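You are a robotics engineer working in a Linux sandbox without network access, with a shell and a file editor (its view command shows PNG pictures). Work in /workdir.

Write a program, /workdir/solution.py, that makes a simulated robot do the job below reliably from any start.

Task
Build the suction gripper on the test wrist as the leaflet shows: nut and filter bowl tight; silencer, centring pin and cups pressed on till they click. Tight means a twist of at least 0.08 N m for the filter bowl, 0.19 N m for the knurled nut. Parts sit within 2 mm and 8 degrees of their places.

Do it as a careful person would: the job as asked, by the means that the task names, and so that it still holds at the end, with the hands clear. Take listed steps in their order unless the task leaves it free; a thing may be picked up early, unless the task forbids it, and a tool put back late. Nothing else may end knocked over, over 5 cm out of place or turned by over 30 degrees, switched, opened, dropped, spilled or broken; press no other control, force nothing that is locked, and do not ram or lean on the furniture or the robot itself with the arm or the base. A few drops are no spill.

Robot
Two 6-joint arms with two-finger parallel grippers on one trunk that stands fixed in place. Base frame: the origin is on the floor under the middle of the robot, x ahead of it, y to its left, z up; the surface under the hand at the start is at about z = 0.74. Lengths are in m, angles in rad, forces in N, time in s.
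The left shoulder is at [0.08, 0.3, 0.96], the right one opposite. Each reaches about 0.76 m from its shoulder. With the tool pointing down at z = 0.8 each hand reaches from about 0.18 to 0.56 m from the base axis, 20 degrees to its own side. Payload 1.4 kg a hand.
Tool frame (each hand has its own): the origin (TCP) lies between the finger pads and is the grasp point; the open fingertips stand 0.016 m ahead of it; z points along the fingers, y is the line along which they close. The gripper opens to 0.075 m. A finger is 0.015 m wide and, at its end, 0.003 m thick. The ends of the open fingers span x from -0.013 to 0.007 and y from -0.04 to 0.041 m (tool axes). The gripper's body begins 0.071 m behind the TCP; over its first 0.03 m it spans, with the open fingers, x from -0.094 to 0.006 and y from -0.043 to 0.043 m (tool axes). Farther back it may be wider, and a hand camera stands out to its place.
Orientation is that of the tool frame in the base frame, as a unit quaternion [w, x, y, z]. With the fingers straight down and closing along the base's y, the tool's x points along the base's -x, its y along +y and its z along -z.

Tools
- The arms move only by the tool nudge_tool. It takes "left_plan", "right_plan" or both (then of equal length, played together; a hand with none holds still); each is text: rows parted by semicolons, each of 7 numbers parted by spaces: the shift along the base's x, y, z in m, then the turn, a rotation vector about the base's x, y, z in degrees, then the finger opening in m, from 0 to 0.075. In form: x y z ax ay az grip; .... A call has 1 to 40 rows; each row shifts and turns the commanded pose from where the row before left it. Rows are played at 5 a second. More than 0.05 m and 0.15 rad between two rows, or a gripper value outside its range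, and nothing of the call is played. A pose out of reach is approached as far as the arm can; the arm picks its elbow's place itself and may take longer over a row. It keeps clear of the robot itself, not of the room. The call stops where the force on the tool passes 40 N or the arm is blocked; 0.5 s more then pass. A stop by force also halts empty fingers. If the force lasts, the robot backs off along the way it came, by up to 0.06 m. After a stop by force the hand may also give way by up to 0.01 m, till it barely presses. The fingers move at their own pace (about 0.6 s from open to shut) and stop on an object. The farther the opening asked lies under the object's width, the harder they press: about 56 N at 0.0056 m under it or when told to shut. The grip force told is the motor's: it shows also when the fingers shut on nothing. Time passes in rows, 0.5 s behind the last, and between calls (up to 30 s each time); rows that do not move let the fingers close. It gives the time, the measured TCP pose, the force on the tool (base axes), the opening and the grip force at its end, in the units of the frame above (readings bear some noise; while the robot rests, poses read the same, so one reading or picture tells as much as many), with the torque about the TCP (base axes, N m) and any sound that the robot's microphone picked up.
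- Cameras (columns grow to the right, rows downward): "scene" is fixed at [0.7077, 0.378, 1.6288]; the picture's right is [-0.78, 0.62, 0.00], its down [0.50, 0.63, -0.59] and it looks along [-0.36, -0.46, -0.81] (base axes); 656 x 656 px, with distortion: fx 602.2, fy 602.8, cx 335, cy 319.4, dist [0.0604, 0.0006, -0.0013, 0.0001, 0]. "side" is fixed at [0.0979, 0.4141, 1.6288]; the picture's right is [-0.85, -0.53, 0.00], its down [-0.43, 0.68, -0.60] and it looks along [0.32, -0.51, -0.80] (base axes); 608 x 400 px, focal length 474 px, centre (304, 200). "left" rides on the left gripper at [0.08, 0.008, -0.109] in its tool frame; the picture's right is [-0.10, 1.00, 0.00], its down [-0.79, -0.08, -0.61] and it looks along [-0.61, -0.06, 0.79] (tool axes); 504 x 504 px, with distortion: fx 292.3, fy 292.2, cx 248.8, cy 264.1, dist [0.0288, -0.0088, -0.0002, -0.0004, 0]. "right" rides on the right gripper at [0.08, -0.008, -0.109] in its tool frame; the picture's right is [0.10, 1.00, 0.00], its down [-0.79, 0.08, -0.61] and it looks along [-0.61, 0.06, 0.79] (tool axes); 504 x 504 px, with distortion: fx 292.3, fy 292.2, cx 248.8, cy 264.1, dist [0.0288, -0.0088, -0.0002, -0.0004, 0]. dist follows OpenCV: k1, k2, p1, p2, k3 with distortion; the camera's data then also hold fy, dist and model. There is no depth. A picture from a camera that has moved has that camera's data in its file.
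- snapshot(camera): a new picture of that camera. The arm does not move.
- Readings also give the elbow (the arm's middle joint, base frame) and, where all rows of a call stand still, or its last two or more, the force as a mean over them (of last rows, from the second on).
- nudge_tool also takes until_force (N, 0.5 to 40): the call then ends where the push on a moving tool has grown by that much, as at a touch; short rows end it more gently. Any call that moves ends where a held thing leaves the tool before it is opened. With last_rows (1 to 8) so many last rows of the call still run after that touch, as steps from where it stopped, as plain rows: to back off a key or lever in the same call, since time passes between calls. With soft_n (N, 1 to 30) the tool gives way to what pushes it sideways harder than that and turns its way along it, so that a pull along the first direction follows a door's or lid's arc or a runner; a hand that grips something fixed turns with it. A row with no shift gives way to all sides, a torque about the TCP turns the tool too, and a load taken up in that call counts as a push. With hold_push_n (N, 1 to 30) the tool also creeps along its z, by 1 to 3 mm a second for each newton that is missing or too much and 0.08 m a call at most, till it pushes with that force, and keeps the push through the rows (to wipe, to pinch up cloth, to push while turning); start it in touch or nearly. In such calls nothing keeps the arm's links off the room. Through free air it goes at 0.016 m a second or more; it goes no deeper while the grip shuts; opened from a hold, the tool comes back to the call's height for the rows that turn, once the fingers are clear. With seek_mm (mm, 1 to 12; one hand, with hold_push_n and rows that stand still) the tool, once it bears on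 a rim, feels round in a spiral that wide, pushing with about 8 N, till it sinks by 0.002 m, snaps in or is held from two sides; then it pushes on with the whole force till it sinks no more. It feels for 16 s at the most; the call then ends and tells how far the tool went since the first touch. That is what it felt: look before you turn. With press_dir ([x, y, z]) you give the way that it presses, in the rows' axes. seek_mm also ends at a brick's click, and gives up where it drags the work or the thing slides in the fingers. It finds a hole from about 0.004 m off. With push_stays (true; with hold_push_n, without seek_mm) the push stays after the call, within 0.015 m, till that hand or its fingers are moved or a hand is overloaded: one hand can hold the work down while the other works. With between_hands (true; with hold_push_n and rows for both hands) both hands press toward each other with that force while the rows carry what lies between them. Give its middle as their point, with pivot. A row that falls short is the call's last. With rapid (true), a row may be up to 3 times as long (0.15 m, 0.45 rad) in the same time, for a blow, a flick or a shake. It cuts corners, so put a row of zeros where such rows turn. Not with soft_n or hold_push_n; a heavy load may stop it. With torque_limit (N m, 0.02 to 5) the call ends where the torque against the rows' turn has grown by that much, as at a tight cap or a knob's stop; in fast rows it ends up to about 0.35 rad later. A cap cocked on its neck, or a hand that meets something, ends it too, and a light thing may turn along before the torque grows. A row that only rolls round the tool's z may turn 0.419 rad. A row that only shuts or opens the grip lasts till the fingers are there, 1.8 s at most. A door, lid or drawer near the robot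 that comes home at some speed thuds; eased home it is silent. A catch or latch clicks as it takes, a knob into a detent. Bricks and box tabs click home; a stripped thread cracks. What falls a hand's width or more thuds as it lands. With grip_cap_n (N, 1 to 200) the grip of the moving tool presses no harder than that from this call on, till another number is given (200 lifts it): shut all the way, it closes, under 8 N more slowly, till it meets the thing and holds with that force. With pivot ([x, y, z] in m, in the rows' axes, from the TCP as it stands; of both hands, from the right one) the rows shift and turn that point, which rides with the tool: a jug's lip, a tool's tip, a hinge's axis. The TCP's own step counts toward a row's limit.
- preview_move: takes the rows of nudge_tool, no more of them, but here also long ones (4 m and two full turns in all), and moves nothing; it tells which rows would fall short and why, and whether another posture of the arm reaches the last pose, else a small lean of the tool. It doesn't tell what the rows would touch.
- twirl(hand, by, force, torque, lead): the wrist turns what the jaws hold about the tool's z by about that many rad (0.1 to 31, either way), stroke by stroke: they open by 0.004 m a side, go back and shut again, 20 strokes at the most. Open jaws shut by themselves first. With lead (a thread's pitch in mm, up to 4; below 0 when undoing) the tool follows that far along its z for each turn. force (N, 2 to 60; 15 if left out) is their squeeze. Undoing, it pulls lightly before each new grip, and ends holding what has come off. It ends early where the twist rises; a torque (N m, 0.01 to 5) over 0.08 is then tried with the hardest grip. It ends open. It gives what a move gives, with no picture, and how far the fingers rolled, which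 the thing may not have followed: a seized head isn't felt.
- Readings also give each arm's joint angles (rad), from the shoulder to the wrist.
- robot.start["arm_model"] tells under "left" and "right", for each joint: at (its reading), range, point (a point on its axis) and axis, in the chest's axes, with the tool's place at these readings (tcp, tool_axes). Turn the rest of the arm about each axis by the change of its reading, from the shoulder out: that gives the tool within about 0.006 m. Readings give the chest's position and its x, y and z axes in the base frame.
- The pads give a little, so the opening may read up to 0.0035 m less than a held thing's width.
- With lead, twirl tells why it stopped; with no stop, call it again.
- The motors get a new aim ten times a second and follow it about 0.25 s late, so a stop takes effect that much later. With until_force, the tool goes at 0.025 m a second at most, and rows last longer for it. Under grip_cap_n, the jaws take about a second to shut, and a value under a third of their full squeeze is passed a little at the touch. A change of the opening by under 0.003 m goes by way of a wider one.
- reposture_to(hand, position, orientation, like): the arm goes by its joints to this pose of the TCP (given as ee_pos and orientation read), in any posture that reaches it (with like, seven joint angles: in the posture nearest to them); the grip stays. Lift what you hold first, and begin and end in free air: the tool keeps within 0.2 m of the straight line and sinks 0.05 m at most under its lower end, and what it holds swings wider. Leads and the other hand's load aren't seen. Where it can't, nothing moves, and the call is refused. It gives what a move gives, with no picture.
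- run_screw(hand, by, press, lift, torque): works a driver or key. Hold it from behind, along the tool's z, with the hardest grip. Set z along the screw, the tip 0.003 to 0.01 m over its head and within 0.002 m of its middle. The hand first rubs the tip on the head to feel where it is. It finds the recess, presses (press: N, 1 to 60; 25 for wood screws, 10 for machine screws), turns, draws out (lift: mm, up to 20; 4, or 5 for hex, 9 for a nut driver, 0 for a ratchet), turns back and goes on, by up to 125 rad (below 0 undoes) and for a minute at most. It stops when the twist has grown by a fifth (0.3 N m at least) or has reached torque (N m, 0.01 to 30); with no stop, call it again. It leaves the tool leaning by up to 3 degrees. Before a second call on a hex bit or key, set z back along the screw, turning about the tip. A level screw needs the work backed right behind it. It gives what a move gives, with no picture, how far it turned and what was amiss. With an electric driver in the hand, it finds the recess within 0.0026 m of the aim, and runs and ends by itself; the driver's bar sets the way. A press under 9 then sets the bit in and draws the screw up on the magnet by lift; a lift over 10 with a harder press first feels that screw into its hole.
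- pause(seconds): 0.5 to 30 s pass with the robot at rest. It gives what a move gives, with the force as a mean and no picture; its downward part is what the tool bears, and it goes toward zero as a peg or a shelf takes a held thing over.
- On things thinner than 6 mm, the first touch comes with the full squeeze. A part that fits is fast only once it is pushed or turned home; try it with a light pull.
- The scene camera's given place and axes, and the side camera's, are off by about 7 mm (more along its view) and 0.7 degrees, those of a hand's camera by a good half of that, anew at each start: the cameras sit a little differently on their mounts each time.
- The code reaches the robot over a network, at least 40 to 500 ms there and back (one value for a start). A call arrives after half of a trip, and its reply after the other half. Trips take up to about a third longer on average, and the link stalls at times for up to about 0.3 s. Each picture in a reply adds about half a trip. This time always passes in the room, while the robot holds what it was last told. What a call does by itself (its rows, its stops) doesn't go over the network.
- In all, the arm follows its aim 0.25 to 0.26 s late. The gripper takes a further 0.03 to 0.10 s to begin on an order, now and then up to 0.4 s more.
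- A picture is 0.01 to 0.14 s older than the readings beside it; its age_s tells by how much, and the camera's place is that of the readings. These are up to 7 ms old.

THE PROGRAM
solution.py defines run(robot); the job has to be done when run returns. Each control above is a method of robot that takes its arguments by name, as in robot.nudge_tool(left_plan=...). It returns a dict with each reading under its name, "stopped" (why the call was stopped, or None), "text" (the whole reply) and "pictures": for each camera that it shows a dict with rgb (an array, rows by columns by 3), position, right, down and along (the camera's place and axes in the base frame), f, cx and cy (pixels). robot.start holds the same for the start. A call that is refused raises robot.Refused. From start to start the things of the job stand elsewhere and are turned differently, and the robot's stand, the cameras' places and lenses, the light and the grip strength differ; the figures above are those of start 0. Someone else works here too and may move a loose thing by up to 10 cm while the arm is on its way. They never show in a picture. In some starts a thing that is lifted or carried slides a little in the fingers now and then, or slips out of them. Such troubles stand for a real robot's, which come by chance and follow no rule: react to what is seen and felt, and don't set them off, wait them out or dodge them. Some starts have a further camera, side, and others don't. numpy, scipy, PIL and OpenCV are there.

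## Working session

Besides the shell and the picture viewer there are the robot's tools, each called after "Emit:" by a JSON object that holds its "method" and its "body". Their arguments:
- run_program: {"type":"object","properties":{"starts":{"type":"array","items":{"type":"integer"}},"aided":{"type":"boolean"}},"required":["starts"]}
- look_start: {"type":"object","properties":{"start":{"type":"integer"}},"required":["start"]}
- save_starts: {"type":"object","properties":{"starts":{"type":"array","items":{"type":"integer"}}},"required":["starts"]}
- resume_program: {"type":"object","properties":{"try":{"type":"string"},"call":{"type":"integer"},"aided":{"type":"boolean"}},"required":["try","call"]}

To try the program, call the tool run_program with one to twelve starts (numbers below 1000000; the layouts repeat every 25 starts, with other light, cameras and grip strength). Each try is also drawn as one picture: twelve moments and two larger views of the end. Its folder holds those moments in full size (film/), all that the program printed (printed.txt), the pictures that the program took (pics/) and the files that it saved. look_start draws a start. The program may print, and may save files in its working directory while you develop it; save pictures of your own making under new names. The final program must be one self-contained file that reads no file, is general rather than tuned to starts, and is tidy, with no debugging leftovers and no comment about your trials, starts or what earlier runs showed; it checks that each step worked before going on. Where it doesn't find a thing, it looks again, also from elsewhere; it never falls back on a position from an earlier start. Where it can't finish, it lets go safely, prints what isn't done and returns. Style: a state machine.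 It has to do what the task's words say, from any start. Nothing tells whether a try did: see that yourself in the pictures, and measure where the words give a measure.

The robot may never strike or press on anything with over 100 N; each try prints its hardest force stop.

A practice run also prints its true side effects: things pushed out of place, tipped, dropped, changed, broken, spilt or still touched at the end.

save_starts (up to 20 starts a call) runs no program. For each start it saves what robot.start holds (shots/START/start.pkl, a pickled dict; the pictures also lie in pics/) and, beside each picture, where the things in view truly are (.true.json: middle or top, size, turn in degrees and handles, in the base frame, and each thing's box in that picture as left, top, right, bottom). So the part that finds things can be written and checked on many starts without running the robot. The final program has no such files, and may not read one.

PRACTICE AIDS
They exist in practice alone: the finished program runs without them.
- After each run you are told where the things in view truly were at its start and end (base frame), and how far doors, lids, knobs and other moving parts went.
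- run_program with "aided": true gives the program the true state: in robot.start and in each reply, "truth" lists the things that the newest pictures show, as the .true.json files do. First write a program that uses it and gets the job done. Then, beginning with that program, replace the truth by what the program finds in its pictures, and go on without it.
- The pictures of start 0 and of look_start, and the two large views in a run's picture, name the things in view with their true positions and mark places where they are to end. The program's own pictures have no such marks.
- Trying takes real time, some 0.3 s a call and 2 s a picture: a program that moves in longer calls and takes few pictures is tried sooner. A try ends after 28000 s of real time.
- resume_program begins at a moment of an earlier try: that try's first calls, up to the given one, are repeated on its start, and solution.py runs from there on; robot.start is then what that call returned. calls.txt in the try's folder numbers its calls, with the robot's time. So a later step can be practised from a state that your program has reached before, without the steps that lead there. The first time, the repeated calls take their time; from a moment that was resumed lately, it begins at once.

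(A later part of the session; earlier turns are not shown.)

```bash
cd /workdir && cat src/00_head.py src/10_frames.py src/20_shape.py src/25_parts.py
```

```text
import functools
import itertools

import cv2
import numpy as np
from scipy.linalg import block_diag
from scipy.spatial import ConvexHull
from scipy.spatial.transform import Rotation

PIXEL_ORIGIN = 0.5
FAINT_EDGE = 0.05
EDGE_NOISE = 1.0
# ---------------------------------------------------------------- frames

MM = 0.001
DEG = np.pi / 180
UP = np.array([0.0, 0.0, 1.0])
TABLE = 0.74


class Trouble(Exception):
    """A step didn't work out."""


def unit(v):
    return v / np.maximum(np.linalg.norm(v, axis=-1, keepdims=True), 1e-12)


def wrap(angle, period=2 * np.pi):
    return (angle + period / 2) % period - period / 2


def rotation(vector):
    return cv2.Rodrigues(np.array(vector, float))[0]


def rotation_vector(matrix):
    return Rotation.from_matrix(matrix).as_rotvec()


def frame(position=(0, 0, 0), axes=None, yaw=0.0):
    pose = np.eye(4)
    pose[:3, :3] = rotation(UP * yaw) if axes is None else axes
    pose[:3, 3] = position
    return pose


def inverse(pose):
    return frame(-pose[:3, :3].T @ pose[:3, 3], pose[:3, :3].T)


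def apply(pose, points):
    return np.asarray(points) @ pose[:3, :3].T + pose[:3, 3]


def shifted(pose, shift):
    return frame(pose[:3, 3] + shift, pose[:3, :3])


def nudged(pose, step):
    """The pose after a small shift and turn, both in its own axes."""
    return pose @ frame(step[:3], rotation(step[3:]))


def step_between(pose, other):
    relative = inverse(pose) @ other
    return np.r_[relative[:3, 3], rotation_vector(relative[:3, :3])]


def skew(v):
    return np.array([[0, -v[2], v[1]], [v[2], 0, -v[0]], [-v[1], v[0], 0]])


def adjoint(pose):
    """Takes a small step in the pose's own axes to the same step in the outer frame."""
    axes = pose[:3, :3]
    return np.block([[axes, skew(pose[:3, 3]) @ axes], [np.zeros((3, 3)), axes]])


def yaw_of(pose):
    return np.arctan2(pose[1, 0] - pose[0, 1], pose[0, 0] + pose[1, 1])


def lean_of(pose):
    return np.arccos(np.clip(pose[2, 2], -1, 1))


def spread(shift, turn):
    """Covariance of a small step, from deviations in mm and degrees."""
    return np.diag(np.r_[np.broadcast_to(shift, 3) * MM, np.broadcast_to(turn, 3) * DEG] ** 2)

# ---------------------------------------------------------------- solid models

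FACES = 20


def circle(radius, at=(0, 0), count=None, start=0.0, sweep=2 * np.pi):
    count = count or int(np.clip(5 * radius, 14, 80))
    angles = start + sweep * (np.arange(count) + 0.5) / count
    return np.c_[np.cos(angles), np.sin(angles)] * radius + at


def rounded_box(half_x, half_y, radius):
    corners = [(1, 1), (-1, 1), (-1, -1), (1, -1)]
    angles = np.linspace(0, np.pi / 2, 4)
    return np.vstack([np.c_[np.cos(angles + k * np.pi / 2), np.sin(angles + k * np.pi / 2)] * radius
                      + (sx * (half_x - radius), sy * (half_y - radius))
                      for k, (sx, sy) in enumerate(corners)])


def at_height(points, z):
    return np.c_[points, np.full(len(points), float(z))]


class Shape:
    """The edges that a body shows and the convex lumps that it hides things with. Built in mm."""

    def __init__(self):
        self.edges, self.walls, self.lumps, self.corners = [], [], [], []

    def edge(self, points, tangents, weight=1.0):
        self.edges.append(np.c_[points * MM, unit(tangents), np.full(len(points), weight)])
        return self

    def line(self, a, b, weight=1.0, pitch=2.0):
        a, b = np.array(a, float), np.array(b, float)
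        count = max(1, int(round(np.linalg.norm(b - a) / pitch)))
        along = (np.arange(count)[:, None] + 0.5) / count
        return self.edge(a + along * (b - a), np.tile(b - a, (count, 1)), weight)

    def ring(self, radius, z, at=(0, 0), weight=1.0):
        points = circle(radius, at)
        return self.edge(at_height(points, z), np.cross(UP, at_height(points - at, 0)), weight)

    def outline(self, polygon, z, weight=1.0):
        for a, b in zip(at_height(polygon, z), np.roll(at_height(polygon, z), -1, axis=0)):
            self.line(a, b, weight)
        return self

    def lump(self, points):
        planes = ConvexHull(points).equations
        planes = planes[np.unique(planes.round(3) + 0.0, axis=0, return_index=True)[1]]
        self.lumps.append(np.resize(planes * (1, 1, 1, MM), (FACES, 4)))
        self.corners.append(np.asarray(points) * MM)
        return self

    def prism(self, polygon, low, high):
        return self.lump(np.vstack([at_height(polygon, low), at_height(polygon, high)]))

    def turned(self, profile, at=(0, 0), weight=1.0):
        """A body of revolution from (radius, height[, weight of its ring]) corners, bottom up."""
        for corner in profile:
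            if corner[2:] != (0,):
                self.ring(corner[0], corner[1], at, weight * (corner[2:] or (1,))[0])
        for (r0, z0, *_), (r1, z1, *_) in zip(profile, profile[1:]):
            if z1 - z0 > 0.2:
                count = max(1, int(round((z1 - z0) / 1.3)))
                along = (np.arange(count) + 0.5) / count
                self.walls += [(at[0] * MM, at[1] * MM, (r0 + s * (r1 - r0)) * MM, (z0 + s * (z1 - z0)) * MM,
                                (r1 - r0) / (z1 - z0), weight) for s in along]
                self.lump(np.vstack([at_height(circle(r0, at, 16), z0), at_height(circle(r1, at, 16), z1)]))
        return self

    def done(self):
        self.edges = np.vstack(self.edges) if self.edges else np.zeros((0, 7))
        self.walls = np.array(self.walls).reshape(-1, 6)
        self.lumps = np.array(self.lumps)
        self.corners = np.vstack(self.corners)
        self.middle = (self.corners.min(0) + self.corners.max(0)) / 2
        self.size = np.linalg.norm(self.corners - self.middle, axis=1).max()
        self.height = self.corners[:, 2].max()
        self.radius = np.linalg.norm(self.corners[:, :2], axis=1).max()
        sides = [self.walls[::3, [0, 1, 3]] + self.walls[::3, 2:3] * (x, y, 0) for x, y in circle(1, count=6)]
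        self.skin = np.vstack([self.edges[::3, :3]] + sides)
        return self

    def outline_from(self, eye):
        """Edge points, their tangents and weights, with the round walls' contours as seen from eye."""
        centre, radius, z, slope, weight = self.walls[:, :2], *self.walls[:, 2:].T
        toward = eye[:2] - centre
        cosine = (radius + slope * (eye[2] - z)) / np.maximum(np.linalg.norm(toward, axis=1), 1e-9)
        rows = [self.edges]
        for side in (-1, 1):
            angle = np.arctan2(toward[:, 1], toward[:, 0]) + side * np.arccos(np.clip(cosine, -1, 1))
            out = np.c_[np.cos(angle), np.sin(angle)]
            rows.append(np.c_[centre + out * radius[:, None], z, unit(np.c_[out * slope[:, None], np.ones(len(z))]),
                              weight * (np.abs(cosine) < 0.98)])
        rows = np.vstack(rows)
        return rows[:, :3], rows[:, 3:6], rows[:, 6]

    def hides(self, eye, points, margin):
        """Which points the body, grown by margin, hides from eye."""
        hidden = np.zeros(len(points), bool)
        rays = points - eye
        along = np.clip(rays @ (self.middle - eye) / (rays ** 2).sum(1), 0, 1)
        near = np.linalg.norm(eye + along[:, None] * rays - self.middle, axis=1) < self.size + max(margin, 0)
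        if near.any():
            start = (self.lumps[..., :3] @ eye + self.lumps[..., 3] - margin)[..., None]
            rate = self.lumps[..., :3] @ rays[near].T
            crossing = -start / np.where(np.abs(rate) < 1e-12, 1e-12, rate)
            enter = np.where(rate <= -1e-12, crossing, 0).max(1)
            leave = np.where(rate > -1e-12, crossing, 1).min(1)
            hidden[near] = (enter < leave).any(0)
        return hidden

    def distance(self, points):
        """About how far the points lie outside the body."""
        return (self.lumps[..., :3] @ points.T + self.lumps[..., 3:]).max(1).min(0)

# ---------------------------------------------------------------- the parts, the fixtures and the hand

MAT = 1.2
SQUARE = np.array([(1, 1), (-1, 1), (-1, -1), (1, -1)])
STEM_PLACES = 25.46 * SQUARE
COUPLING_PINS = [(-20, 0), (14, 0)]
EJECTOR_PINS = [(0, -12), (0, 12)]
FILTER_PLACE, NOZZLE_PLACE, DOWEL_PLACE = (-56, 0), (56, 0), (0, -20)


def wrist_shape(foot):
    plate = SQUARE * (55, 49.85)
    shape = Shape().outline(plate, 7.6).outline(plate, foot, 0.5).prism(plate, 0, 7.6)
    for corner in SQUARE * (47, 41.9):
        shape.turned([(3.9, 7.6, 0), (3.9, 10.9)], corner)
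    shape.turned([(33, 7.6), (33, 14.6, 0), (35.1, 14.6), (35.1, 22.8), (35.1, 46.3), (31.4, 46.3, 0), (31.4, 55)])
    shape.turned([(3.93, 55), (3.93, 112.4), (3.93, 142.4, 0), (3.1, 145.2)])
    return shape.turned([(2.83, 55), (2.83, 62.7)], DOWEL_PLACE)


def rack_shape(foot):
    shape = Shape().outline(SQUARE * (100, 17), 15).prism(SQUARE * (100, 17), 0, 16)
    shape.outline(SQUARE * (113, 18), 3, 0.5).prism(SQUARE * (115, 18), 0, 7)
    for k in range(-2, 3):
        shape.ring(5.2, 15, (40 * k, 0), 2)
    return shape


def coupling_shape(foot):
    shape = Shape().turned([(27.8, foot), (27.8, 12)]).ring(4, 12).ring(3, 12, DOWEL_PLACE)
    for place in COUPLING_PINS:
        shape.turned([(3, 12), (3, 19)], place)
    return shape


def ejector_shape(foot):
    outline = rounded_box(72, 18, 7.9)
    shape = Shape().outline(outline, 22).outline(outline, foot, 0.5).prism(outline, 0, 22)
    shape.ring(3.9, 22).ring(5.9, 22, NOZZLE_PLACE)
    for place in COUPLING_PINS:
        shape.ring(2.95, 22, place)
    for place in EJECTOR_PINS:
        shape.turned([(2.5, 22), (2.5, 29)], place)
    return shape.turned([(11, 22), (11, 27.5), (2.75, 27.5), (2.75, 43.8)], FILTER_PLACE)


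def cross_shape(foot, height, bore):
    arc = np.linspace(-np.pi / 4, 3 * np.pi / 4, 11)
    arm = np.vstack([(21.1, 6.96), np.c_[np.cos(arc), np.sin(arc)] * 10 + STEM_PLACES[0], (6.96, 21.1)])
    arms = [arm @ rotation(UP * k * np.pi / 2)[:2, :2].T for k in range(4)]
    shape = Shape().outline(np.vstack(arms), height).outline(np.vstack(arms), foot, 0.5).ring(4, height)
    shape.prism(np.vstack([arm[[0, -1]] for arm in arms]), 0, height)
    for arm, place in zip(arms, STEM_PLACES):
        shape.prism(arm[[0, 1, 3, 5, 7, 9, 11, 12]], 0, height).ring(bore, height, place)
    return shape


def manifold_shape(foot):
    return cross_shape(foot, 12, 4.9).ring(2.5, 12, EJECTOR_PINS[0]).ring(2.5, 12, EJECTOR_PINS[1])


def round_shape(profile, bore=None):
    def build(foot):
        shape = Shape().turned([(profile[0][0], foot)] + profile)
        return shape.ring(*bore) if bore else shape
    return build


class Kind:
    """A sort of part: its model, where the pads take it (width, heights) and after what turn it looks the same."""

    def __init__(self, name, build, width=0, heights=(), period=0.0, count=1, square=0.0, weight=0.0):
        self.name, self.period, self.count, self.square, self.weight = name, period, count, square, weight
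        self.standing, self.shape = build(MAT).done(), build(0).done()
        self.width, self.heights = width * MM, np.array(heights) * MM


WRIST = Kind("test wrist", wrist_shape, period=2 * np.pi)
RACK = Kind("rack", rack_shape, period=np.pi)
COUPLING = Kind("coupling", coupling_shape, 56, [2.5], 2 * np.pi, weight=1.0)
EJECTOR = Kind("ejector body", ejector_shape, 36, [6], 2 * np.pi, square=np.pi, weight=3.3)
MANIFOLD = Kind("manifold", manifold_shape, 42.2, [4], np.pi, square=np.pi / 2, weight=1.0)
KEEPER = Kind("keeper plate", lambda foot: cross_shape(foot, 8, 6), 42.2, [1.8], np.pi / 2, square=np.pi / 2, weight=1.0)
ELEMENT = Kind("filter element", round_shape([(7.5, 20)], (2.9, 20)), 15, [6])
CARTRIDGE = Kind("nozzle cartridge", round_shape([(5.4, 25, 0), (5.7, 25), (5.7, 29.4)]), 11.4, [19])
BOWL = Kind("filter bowl", round_shape([(14.3, 32.7)]), 28.6, [14])
SILENCER = Kind("silencer", round_shape([(9.65, 27.9)]), 19.3, [11])
STEM = Kind("cup stem", round_shape([(4.6, 10.5, 0), (7.8, 10.5, 0.5), (7.8, 13.6), (5.95, 13.6, 0), (5.95, 35),
                                     (3.46, 35, 0), (3.46, 44.3)]), 12, [21], count=4)
NUT = Kind("knurled nut", round_shape([(8.5, 10.8, 0), (12, 10.8), (12, 22)], (4, 22)), 24, [10])
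PIN = Kind("centring pin", round_shape([(7.4, 12.2), (3, 12.2, 0), (3, 20.4, 0), (0.9, 24)]), 14.8, [2.5])
CUP = Kind("suction cup", round_shape([(8, 9.1, 0), (13, 12.4), (9.7, 16, 0), (13.85, 22.4)]), 27, [8], count=4)
PARTS = [COUPLING, EJECTOR, ELEMENT, CARTRIDGE, BOWL, SILENCER, MANIFOLD, STEM, KEEPER, NUT, CUP, PIN]

FINGER_Z = np.array([16, 12, 7, 1, -6, -14, -24, -36, -48, -60])
FINGER_FAR = np.array([-4.4, -8.2, -12.7, -17.9, -22.3, -27.5, -33.8, -41.7, -50, -58])
FINGER_NEAR = np.interp(FINGER_Z, [0, 16], [8.3, 6.1])
FINGER_THICK = np.array([2.6, 3, 3.3, 3.6, 4.7, 6.2, 10.5, 15.5, 20.5, 27])


@functools.lru_cache(64)
def hand_shape(opening, camera=True):
    """The gripper in the tool frame, for an opening in mm."""
    shape = Shape()
    far, near = np.c_[FINGER_FAR, 0 * FINGER_Z, FINGER_Z], np.c_[FINGER_NEAR, FINGER_THICK, FINGER_Z]
    corners = np.stack([far, far + near * (0, 1, 0), near, near * (1, 0, 1)], 1)
    for side in (-1, 1):
        outline = (np.vstack([far[7::-1], near[0] * (1, 0, 1), near[:9]]) + (0, opening / 2, 0)) * (1, side, 1)
        for a, b in zip(outline, outline[1:]):
            shape.line(a, b, pitch=1.5)
        for rows in ([0, 3, 5], [5, 9]):
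            shape.lump((corners[rows].reshape(-1, 3) + (0, opening / 2, 0)) * (1, side, 1))
    shape.prism(SQUARE * (12, 54) + (-4, 0), -75, -59).prism(SQUARE * (51, 44) + (-44, 0), -190, -70)
    if camera:
        shape.prism(SQUARE * (21, 20) + (86, 0), -138, -100).prism(SQUARE * (35, 12) + (35, 0), -130, -104)
    return shape.done()
```

```bash
cd /workdir && cat src/30_picture.py src/40_kinematics.py src/50_world.py
```

```text
# ---------------------------------------------------------------- pictures and model fitting

class Picture:
    """One camera picture. Points are given in the camera's frame: right, down, along."""

    def __init__(self, data):
        self.rgb = np.asarray(data["rgb"])
        self.pose = frame(data["position"], Rotation.from_matrix(
            np.array([data["right"], data["down"], data["along"]], float).T).as_matrix())
        self.focal = np.array([data["f"], data.get("fy", data["f"])], float)
        self.centre = np.array([data["cx"], data["cy"]], float) - PIXEL_ORIGIN
        self.dist = np.array(data.get("dist", np.zeros(5)), float)
        self.extent = np.array(self.rgb.shape[1::-1])
        light = np.log(self.rgb.astype(np.float32) + 25)
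        grey = light.mean(2, keepdims=True)
        self.tones = cv2.GaussianBlur(grey + 2.0 * (light - grey), (0, 0), 0.6)

    def project(self, points):
        depth = np.maximum(points[..., 2], 1e-3)
        x, y = np.clip(points[..., 0] / depth, -1.6, 1.6), np.clip(points[..., 1] / depth, -1.6, 1.6)
        k1, k2, p1, p2, k3 = self.dist
        r2 = x * x + y * y
        gain = 1 + r2 * (k1 + r2 * (k2 + r2 * k3))
        return np.stack([x * gain + 2 * p1 * x * y + p2 * (r2 + 2 * x * x),
                         y * gain + p1 * (r2 + 2 * y * y) + 2 * p2 * x * y], -1) * self.focal + self.centre

    def rays(self, pixels):
        matrix = np.array([[self.focal[0], 0, self.centre[0]], [0, self.focal[1], self.centre[1]], [0, 0, 1]])
        flat = cv2.undistortPoints(np.array(pixels, float).reshape(-1, 1, 2), matrix, self.dist).reshape(-1, 2)
        return unit(np.c_[flat, np.ones(len(flat))])

    def shows(self, points, border=3):
        pixels = self.project(points)
        return (points[..., 2] > 0.02) & (pixels > border).all(-1) & (pixels < self.extent - 1 - border).all(-1)

    def sample(self, pixels, image=None):
        pixels = pixels.astype(np.float32)
        return cv2.remap(self.tones if image is None else image, pixels[..., 0], pixels[..., 1],
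                         cv2.INTER_CUBIC, borderMode=cv2.BORDER_REPLICATE)

    def contrast(self, pixels, normals, offsets):
        """How fast the colour changes across each edge point, at evenly spaced offsets along its normal."""
        pitch = offsets[1] - offsets[0]
        offsets = np.r_[offsets[0] - pitch, offsets, offsets[-1] + pitch]
        line = pixels[:, None] + offsets[None, :, None] * normals[:, None]
        along = normals[:, None, ::-1] * (1, -1)
        tones = sum(self.sample(line + k * along) for k in (-1, 0, 1)) / 3
        return np.linalg.norm(tones[:, 2:] - tones[:, :-2], axis=2) / (2 * pitch)


def visible_edges(picture, pose, bodies, screens=()):
    """Edge points of bodies (shape, pose in the model) that show with the model at pose in the camera.

    screens are further bodies (shape, pose in the camera) that may stand in the way.
    """
    eye = inverse(pose)[:3, 3]
    rows = []
    for shape, place in bodies:
        points, tangents, weights = shape.outline_from(apply(inverse(place), eye))
        rows.append(np.c_[apply(place, points), tangents @ place[:3, :3].T, weights])
    rows = np.vstack(rows)
    keep = (rows[:, 6] > 0) & picture.shows(apply(pose, rows[:, :3]))
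    covers = [(shape, place, -0.15 * MM) for shape, place in bodies]
    covers += [(shape, inverse(pose) @ place, 0.8 * MM) for shape, place in screens]
    for shape, place, margin in covers:
        back = inverse(place)
        keep[keep] = ~shape.hides(apply(back, eye), apply(back, rows[keep, :3]), margin)
    return rows[:, :3], rows[:, 3:6], rows[:, 6] * keep


def edge_pixels(picture, pose, points, tangents):
    pixels = picture.project(apply(pose, points))
    along = unit(picture.project(apply(pose, points + 0.1 * MM * tangents)) - pixels)
    return pixels, along[:, ::-1] * (1, -1)


def nearest_edges(picture, pixels, normals, width):
    """Offset of the likeliest colour edge near each pixel, and how far it can be trusted (0 to 1)."""
    offsets = np.arange(-np.ceil(2.5 * width + 1), np.ceil(2.5 * width + 1) + 0.1, 0.5)
    contrast = picture.contrast(pixels, normals, offsets)
    inner = contrast[:, 1:-1]
    peak = (inner >= contrast[:, :-2]) & (inner > contrast[:, 2:])
    strength = inner ** 2 / (inner ** 2 + FAINT_EDGE ** 2)
    score = peak * strength * inner ** 0.3 * np.exp(-0.5 * (offsets[1:-1] / (1.3 * width)) ** 2)
    best, row = score.argmax(1), np.arange(len(pixels))
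    before, here, after = (contrast[row, best + k] for k in range(3))
    fraction = np.clip((before - after) / np.minimum(2 * (before - 2 * here + after), -1e-9), -0.5, 0.5)
    return offsets[best + 1] + 0.5 * fraction, (peak * strength)[row, best]


def edge_maps(picture):
    """For each of eight directions, how much each pixel looks like an edge with that normal."""
    if not hasattr(picture, "maps"):
        gx, gy = (cv2.Sobel(picture.tones, cv2.CV_32F, *order) / 8 for order in ((1, 0), (0, 1)))
        xx, xy, yy = (gx * gx).sum(2), (gx * gy).sum(2), (gy * gy).sum(2)
        norm = xx + yy + FAINT_EDGE ** 2
        picture.maps = [cv2.GaussianBlur(np.maximum((xx - yy) * np.cos(a) + 2 * xy * np.sin(a), -0.3 * norm) / norm,
                                         (0, 0), 0.8).astype(np.float32) for a in np.arange(8) * np.pi / 4]
    return picture.maps


def shift_scores(picture, pixels, normals, weights, reach):
    """How well the edge points fit the picture for each whole shift of up to reach pixels."""
    maps = edge_maps(picture)
    scores = np.zeros((2 * reach + 1, 2 * reach + 1), np.float32)
    bins = np.round(np.arctan2(normals[:, 1], normals[:, 0]) * 8 / np.pi).astype(int) % 8
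    for (u, v), k, weight in zip(np.round(pixels).astype(int) - reach, bins, weights):
        patch = maps[k][max(v, 0):v + 2 * reach + 1, max(u, 0):u + 2 * reach + 1]
        scores[max(-v, 0):, max(-u, 0):][:patch.shape[0], :patch.shape[1]] += np.float32(weight) * patch
    return scores / max(weights.sum(), 1e-9)


def pixel_rates(picture, pose, points):
    """How the pixels of the model's points move with a small step of the model: (n, 2, 6)."""
    seen = apply(pose, points)
    pixels = picture.project(seen)
    rates = np.stack([picture.project(seen + 1e-5 * axis) - pixels for axis in pose[:3, :3].T], -1) / 1e-5
    return np.concatenate([rates, np.cross(points[:, None], rates)], -1)


class Fit:
    """A model's pose in a camera, refined on the picture's edges from a guess of known covariance."""

    def __init__(self, picture, bodies, guess, covariance, screens=(), start=None, widths=(2.5, 1.5, 1.0, 0.7)):
        prior = np.linalg.inv(covariance)
        self.pose = guess if start is None else start
        self.info, self.covariance = np.zeros((6, 6)), covariance
        self.support, self.count = 0.0, 0.0
        for width in widths:
            points, tangents, weights = visible_edges(picture, self.pose, bodies, screens)
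            points, tangents, weights = (a[weights > 0] for a in (points, tangents, weights))
            if len(points) < 8:
                break
            pixels, normals = edge_pixels(picture, self.pose, points, tangents)
            offsets, trust = nearest_edges(picture, pixels, normals, width)
            rates = np.einsum("ni,nij->nj", normals, pixel_rates(picture, self.pose, points))
            pull = step_between(self.pose, guess)
            step = np.zeros(6)
            for _ in range(5):
                agree = 1 / (1 + ((offsets - rates @ step) / (0.7 * width)) ** 2) ** 1.5
                weight = weights * trust * agree / max(EDGE_NOISE, width) ** 2
                self.info = rates.T @ (weight[:, None] * rates)
                step = np.linalg.solve(self.info + prior, rates.T @ (weight * offsets) + prior @ pull)
            self.pose = nudged(self.pose, step)
            self.covariance = np.linalg.inv(self.info + prior)
            self.count = weights.sum()
            self.support = (weights * trust * agree).sum() / self.count
        miss = step_between(self.pose, guess)
        self.surprise = miss @ prior @ miss


def likely_starts(picture, bodies, guess, covariance, screens=(), most=2):
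    """Poses near the guess at which the model's edges best meet the picture's: a grid over the steps that change the
    model's look, and for each of them all the shifts of the whole."""
    points, tangents, weights = visible_edges(picture, guess, bodies, screens)
    keep = np.flatnonzero(weights > 0)
    if len(keep) < 8:
        return [guess]
    keep = keep[::len(keep) // 200 + 1]
    pixels, normals = edge_pixels(picture, guess, points[keep], tangents[keep])
    rates, weights = pixel_rates(picture, guess, points[keep]), weights[keep]
    rate = np.average(rates, axis=0, weights=weights)
    blur = rate @ covariance @ rate.T + 0.5 * np.eye(2)
    gain = covariance @ rate.T @ np.linalg.inv(blur)
    rest = np.linalg.cholesky(covariance - gain @ rate @ covariance)
    _, warps, ways = np.linalg.svd(np.einsum("ni,nij->nj", normals, rates) @ rest / np.sqrt(len(keep)), False)
    grids = [np.linspace(-2.4, 2.4, 2 * count + 1) * (count > 0) for count in np.minimum(warps[:3] * 1.2, 3).astype(int)]
    reach = int(np.clip(3.5 * np.sqrt(blur.diagonal().max()), 4, 70))
    shifts = np.stack(np.meshgrid(*[np.arange(-reach, reach + 1)] * 2), -1)
    far = np.einsum("...i,ij,...j", shifts, np.linalg.inv(blur), shifts).astype(np.float32)
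    steps, scores = [], []
    for amounts in sorted(itertools.product(*grids), key=np.linalg.norm)[:45]:
        steps.append(rest @ ways[:3].T @ amounts)
        scores.append(shift_scores(picture, pixels + rates @ steps[-1], normals, weights, reach)
                      - 0.005 * (far + float(np.dot(amounts, amounts))))
    best, scores = np.argmax(scores, axis=0), np.max(scores, axis=0)
    peaks = np.flatnonzero(scores == cv2.dilate(scores, np.ones((5, 5))))
    peaks = peaks[np.argsort(-scores.flat[peaks])[:most]]
    return [nudged(guess, steps[best.flat[k]] + gain @ shifts.reshape(-1, 2)[k]) for k in peaks]


def find(picture, bodies, guess, covariance, screens=(), most=2, widths=(2.0, 1.3, 1.0, 0.8)):
    fits = [Fit(picture, bodies, guess, covariance, screens, start, widths)
            for start in likely_starts(picture, bodies, guess, covariance, screens, most)]
    return max(fits, key=lambda fit: fit.support - 0.002 * fit.surprise)
# ---------------------------------------------------------------- kinematics

REAL_JOINTS = [0, 1, 3, 4, 5, 6]
MIDDLE = np.array([0, 0, 0, 0, np.pi / 2, 0])
TOOL_DOWN = np.array([0, 0.46, 1.64, 1.04, np.pi / 2, 0])
JOINT_ROOM = 0.07
HAND_BALLS = np.array([(77, 0, -127, 30), (-40, 0, -40, 80)]) * MM
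TRUNK_CORNER, POST_RADIUS = np.array([0.104, 0.125, -0.104]), 0.064


def turn_about(axis, angles):
    """Rotation matrices about x (0), y (1) or z (2), one for each angle."""
    matrix = np.zeros(np.shape(angles) + (3, 3))
    a, b = (axis + 1) % 3, (axis + 2) % 3
    matrix[..., axis, axis] = 1
    matrix[..., a, a] = matrix[..., b, b] = np.cos(angles)
    matrix[..., b, a] = np.sin(angles)
    matrix[..., a, b] = -matrix[..., b, a]
    return matrix


class Chain:
    """An arm's geometry: a swivel, three pitch joints, a side swing and a roll. All methods take batches."""

    def __init__(self, start, side):
        model = start["arm_model"][side]
        chest = frame(start["chest position"], np.array(start["chest axes"], float).T)
        mirror = np.sign(-model["axis"][0][2]) ** np.array([1, 0, 0, 0, 1, 1])
        at = (np.array(model["at"])[REAL_JOINTS] - MIDDLE) * mirror + MIDDLE
        points = apply(chest, np.array(model["point"])[REAL_JOINTS])
        axes = unit(np.array(model["axis"])[REAL_JOINTS] @ chest[:3, :3].T)
        tool = chest @ frame(model["tcp"], np.array(model["tool_axes"]).T)
        self.limits = np.sort((np.array(model["range"])[REAL_JOINTS].T - MIDDLE) * mirror + MIDDLE, axis=0).T
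        self.root = np.r_[points[0, :2], points[1, 2]]
        self.offset = np.linalg.norm(points[1] - self.root)
        wrist = points[4] + axes[4] * ((points[5] - points[4]) @ axes[4])
        links = np.diff(np.vstack([points[1:4], wrist]), axis=0)
        self.lengths = np.linalg.norm(links, axis=1)
        level = links @ turn_about(2, -at[0])
        self.bends = wrap(np.arctan2(level[:, 0], level[:, 2]) - np.cumsum(at[1:4])) * (1, 1, 0)
        self.wrist = apply(inverse(tool), wrist) * (1, 0, 1)

    def forward(self, joints):
        """Tool pose, and a point on and the direction of each joint's axis."""
        swivel = turn_about(2, -joints[..., 0])
        pitches = np.cumsum(joints[..., 1:4], -1) + self.bends
        points = [np.broadcast_to(self.root, swivel[..., 0].shape), self.root + self.offset * swivel[..., 0]]
        for k, length in enumerate(self.lengths):
            pitch = pitches[..., k, None]
            points.append(points[-1] + length * (np.sin(pitch) * swivel[..., 0] + np.cos(pitch) * UP))
        pitched = swivel @ turn_about(1, pitches[..., 2])
        axes = pitched @ turn_about(0, np.pi / 2 - joints[..., 4]) @ turn_about(2, -joints[..., 5])
        pose = np.zeros(axes.shape[:-2] + (4, 4))
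        pose[..., :3, :3], pose[..., :3, 3], pose[..., 3, 3] = axes, points[-1] - axes @ self.wrist, 1
        directions = [-swivel[..., 2]] + [swivel[..., 1]] * 3 + [-pitched[..., 0], -axes[..., 2]]
        return pose, np.stack(points + points[-1:], -2), np.stack(directions, -2)

    def pose(self, joints):
        return self.forward(joints)[0]

    def rates(self, joints, point=None):
        """Shift of the point (the TCP if none) and turn of the tool for each joint, in base axes: (6, 6)."""
        pose, points, directions = self.forward(joints)
        return np.c_[np.cross(directions, (pose[:3, 3] if point is None else point) - points), directions].T

    def trunk_gap(self, joints):
        """How far the hand stays from the trunk's slab and from the posts that the arms stand on."""
        pose = self.pose(joints)
        balls = HAND_BALLS[:, :3] @ np.swapaxes(pose[..., :3, :3], -1, -2) + pose[..., None, :3, 3]
        balls[..., 1] = np.abs(balls[..., 1])
        balls -= np.abs(self.root)
        beyond = balls - TRUNK_CORNER
        slab = np.linalg.norm(np.maximum(beyond, 0), axis=-1) + np.minimum(beyond.max(-1), 0)
        return (np.minimum(slab, np.hypot(balls[..., 0], balls[..., 1]) - POST_RADIUS) - HAND_BALLS[:, 3]).min(-1)

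    def room(self, joints):
        """What is left (rad, or its like) before a joint's limit or the trunk stops the arm."""
        room = np.minimum(joints - self.limits[:, 0], self.limits[:, 1] - joints).min(-1)
        return np.minimum(room, JOINT_ROOM + 5 * self.trunk_gap(joints))

    def solve(self, pose, offsets=0.0):
        """Joints, less offsets, for a tool pose, and the room that they leave, also to a straight elbow."""
        axes = pose[..., :3, :3]
        wrist = pose[..., :3, 3] + axes @ self.wrist - self.root
        swivel = -np.arctan2(wrist[..., 1], wrist[..., 0])
        axes = turn_about(2, swivel) @ axes
        swing = np.arccos(np.clip(-axes[..., 1, 2], -1, 1))
        pitch = np.arctan2(axes[..., 0, 2], axes[..., 2, 2]) % (2 * np.pi)
        roll = np.arctan2(-(rest := np.swapaxes(turn_about(1, pitch) @ turn_about(0, np.pi / 2 - swing), -1, -2)
                            @ axes)[..., 1, 0], rest[..., 0, 0])
        upper, lower, last = self.lengths
        out = np.hypot(wrist[..., 0], wrist[..., 1]) - self.offset - last * np.sin(pitch)
        up = wrist[..., 2] - last * np.cos(pitch)
        stretch = (out ** 2 + up ** 2 - upper ** 2 - lower ** 2) / (2 * upper * lower)
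        bend = np.arccos(np.clip(stretch, -1, 1))
        shoulder = np.arctan2(out, up) - np.arctan2(lower * np.sin(bend), upper + lower * np.cos(bend))
        sums = np.stack([shoulder, shoulder + bend, pitch], -1) - self.bends
        joints = np.concatenate([swivel[..., None], np.diff(sums, prepend=0), np.stack([swing, roll], -1)], -1)
        joints = joints - offsets
        return joints, np.minimum(self.room(joints), 0.5 * (bend - 0.3) - np.maximum(stretch - 1, 0))
# ---------------------------------------------------------------- the world model

FIT_FLOOR = spread(0.12, 0.15)
SIZE_ERROR = 0.001


class World:
    """One Kalman filter over the errors of both arms, of their cameras and of every known thing's pose."""

    def __init__(self):
        self.covariance = np.zeros((0, 0))
        self.nodes = []
        self.table = Body(self, None, None, frame(UP * TABLE), spread((0, 0, 2), 0))

    def join(self, node, covariance):
        node.states = slice(len(self.covariance), len(self.covariance) + len(covariance))
        self.covariance = block_diag(self.covariance, covariance)
        self.nodes.append(node)

    def things(self):
        return [node for node in self.nodes if getattr(node, "kind", None) and node.known]

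    def relation(self, body, viewer):
        """The body's pose as seen from the viewer, and how the filter's states move it."""
        pose = body.pose
        return inverse(viewer.pose) @ pose, adjoint(inverse(pose)) @ (body.rates() - viewer.rates())

    def expect(self, body, viewer):
        """The body's pose in a camera, and the covariance with which a fit will scatter round it."""
        pose, rates = self.relation(body, viewer)
        middle = body.shape.middle
        ray = middle - inverse(pose)[:3, 3]
        depth = np.r_[ray * np.linalg.norm(ray) * SIZE_ERROR / body.shape.size, 0, 0, 0]
        return pose, rates @ self.covariance @ rates.T + FIT_FLOOR + np.outer(depth, depth)

    def learn(self, body, viewer, fit):
        """Takes in a fit that began from what expect gave."""
        pose, rates = self.relation(body, viewer)
        before = self.expect(body, viewer)[1]
        gain = self.covariance @ rates.T @ np.linalg.inv(before)
        self.correct(gain @ step_between(pose, fit.pose), gain @ (before - fit.covariance) @ gain.T)

    def measure(self, rates, miss, noise):
        """Takes in that some mix of the states is off by miss."""
        gain = self.covariance @ rates.T @ np.linalg.inv(rates @ self.covariance @ rates.T + noise)
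        self.correct(gain @ miss, gain @ rates @ self.covariance)

    def correct(self, step, certainty):
        self.covariance = self.covariance - (certainty + certainty.T) / 2
        for node in self.nodes:
            node.correct(step[node.states])

    def transform(self, node, rates, noise):
        """Makes the node's errors a mix of the present states, plus fresh noise."""
        self.covariance[node.states] = rates @ self.covariance
        self.covariance[:, node.states] = self.covariance @ rates.T
        self.covariance[node.states, node.states] += noise

    def own(self, node):
        return np.eye(len(self.covariance))[node.states]


class Body:
    """A frame that rides on a parent: the table, a hand or the test wrist."""

    def __init__(self, world, kind, parent, local, covariance):
        self.world, self.kind, self.parent, self.local = world, kind, parent, local
        self.known, self.seat = True, None
        world.join(self, covariance)

    @property
    def pose(self):
        return self.parent.pose @ self.local if self.parent else self.local

    @property
    def shape(self):
        standing = self.parent is self.world.table and lean_of(self.local) < 0.3
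        return self.kind.standing if standing else self.kind.shape

    def rates(self):
        rates = self.parent.rates() if self.parent else np.zeros((6, len(self.world.covariance)))
        rates[:, self.states] += adjoint(self.pose)
        return rates

    def correct(self, step):
        self.local = nudged(self.local, step)

    def hand_over(self, parent, noise):
        """From now on the body rides on another parent."""
        self.local, rates = self.world.relation(self, parent)
        self.parent = parent
        self.world.transform(self, rates, noise)

    def put(self, parent, local, covariance):
        """Forgets what was known of the body's pose."""
        self.parent, self.local, self.known = parent, local, True
        self.world.transform(self, 0 * self.world.own(self), covariance)

    def doubt(self, noise):
        self.world.covariance[self.states, self.states] += noise


class Hand:
    """The true tool frame. The arm's stand is a little off, and each joint lies off its reading by an offset, a slack
    that changes as it moves, play that trails its last motion or follows the hand's weight, and sag."""

    SLACK = np.array([0.08, 0.08, 0.08, 0.07, 0.07, 0.08]) * DEG
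    USUAL = np.array([[0, 0.35, 0.1, 0, 0, 0.5], [0] * 6, [-0.11, -0.02, -0.01, -0.07, -0.08, -0.09],
                      [0, 0, 0, 0.03, 0.16, 0], [0, 0.33, 0, 0.34, 0.6, 0]]) * DEG
    DOUBT = np.array([[0.8, 0.4, 0.6, 2.6, 2.1, 2.8], SLACK / DEG, [0.04, 0.03, 0.03, 0.04, 0.04, 0.05],
                      [0, 0, 0, 0.05, 0.05, 0], [0, 0.2, 0.15, 0.2, 0.25, 0]]) * DEG
    PLAY = 0.004

    def __init__(self, world, chain, joints):
        self.world, self.chain, self.joints = world, chain, TOOL_DOWN
        self.errors, self.play, self.shape = self.USUAL.copy(), np.zeros(6), None
        self.stand = Body(world, None, None, frame(chain.root, rotation((0, -0.85 * DEG, 0))),
                          spread((10, 2.5, 3), (0.2, 0.35, 0.01)))
        world.join(self, np.diag(self.DOUBT.ravel() ** 2))
        self.correct(np.zeros(self.errors.size))
        tool = frame(self.pose[:3, 3])
        world.measure((adjoint(inverse(tool)) @ self.rates())[:3], chain.pose(TOOL_DOWN)[:3, 3] - tool[:3, 3],
                      np.eye(3) * (4 * MM) ** 2)
        self.move(joints)

    def causes(self, joints, play):
        pose, points, directions = self.chain.forward(joints)
        levers = -np.cross(directions, apply(pose, (-0.04, 0, -0.1)) - points)[:, 2]
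        return np.array([np.ones(6), np.ones(6), play, np.tanh(levers / 0.01), levers / (1, 0.4, 0.3, 0.1, 0.1, 1)])

    def play_after(self, joints):
        return np.clip(self.play + 2 * (joints - self.joints) / self.PLAY, -1, 1)

    def bend(self, joints):
        """How far the joints will lie off their readings once they have gone straight to these."""
        return (self.causes(joints, self.play_after(joints)) * self.errors).sum(0)

    def poses_at(self, joints):
        """About where the tool is for each of many readings."""
        return self.askew @ self.chain.pose(joints + self.bent)

    def solve(self, poses):
        """About what readings belong to each of many tool poses, and the room that they leave."""
        return self.chain.solve(inverse(self.askew) @ poses, self.bent)

    def joints_for(self, pose):
        exact = self.chain.solve(inverse(self.askew) @ pose)[0]
        return exact - self.bend(exact - self.bend(exact - self.bent))

    def move(self, joints):
        keep = np.ones(self.errors.shape)
        keep[1] = np.exp(-np.abs(joints - self.joints).sum() - 10 * np.minimum(np.abs(joints - self.joints), 0.01))
        noise = np.zeros(self.errors.shape)
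        noise[1] = (1 - keep[1] ** 2) * self.SLACK ** 2
        self.world.transform(self, keep.reshape(-1, 1) * self.world.own(self), np.diag(noise.ravel()))
        self.play, self.joints, self.errors = self.play_after(joints), joints, self.errors * keep
        self.correct(np.zeros(self.errors.size))

    def strain(self, amount):
        """Forgets the slack: a load has bent the arm, or has let it go."""
        keep, noise = np.ones(self.errors.shape), np.zeros(self.errors.shape)
        keep[1], noise[1] = 0, (amount * self.SLACK) ** 2
        self.world.transform(self, keep.reshape(-1, 1) * self.world.own(self), np.diag(noise.ravel()))
        self.correct((self.errors * (keep - 1)).ravel())

    def rates(self):
        twists = adjoint(self.askew) @ self.chain.rates(self.joints + self.bent, np.zeros(3))
        rates = self.stand.rates()
        rates[:, self.states] = np.hstack([twists * cause for cause in self.causes(self.joints, self.play)])
        return rates

    def correct(self, step):
        self.errors = self.errors + step.reshape(self.errors.shape)
        self.askew, self.bent = self.stand.pose @ frame(-self.chain.root), self.bend(self.joints)
        self.pose = self.poses_at(self.joints)
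```

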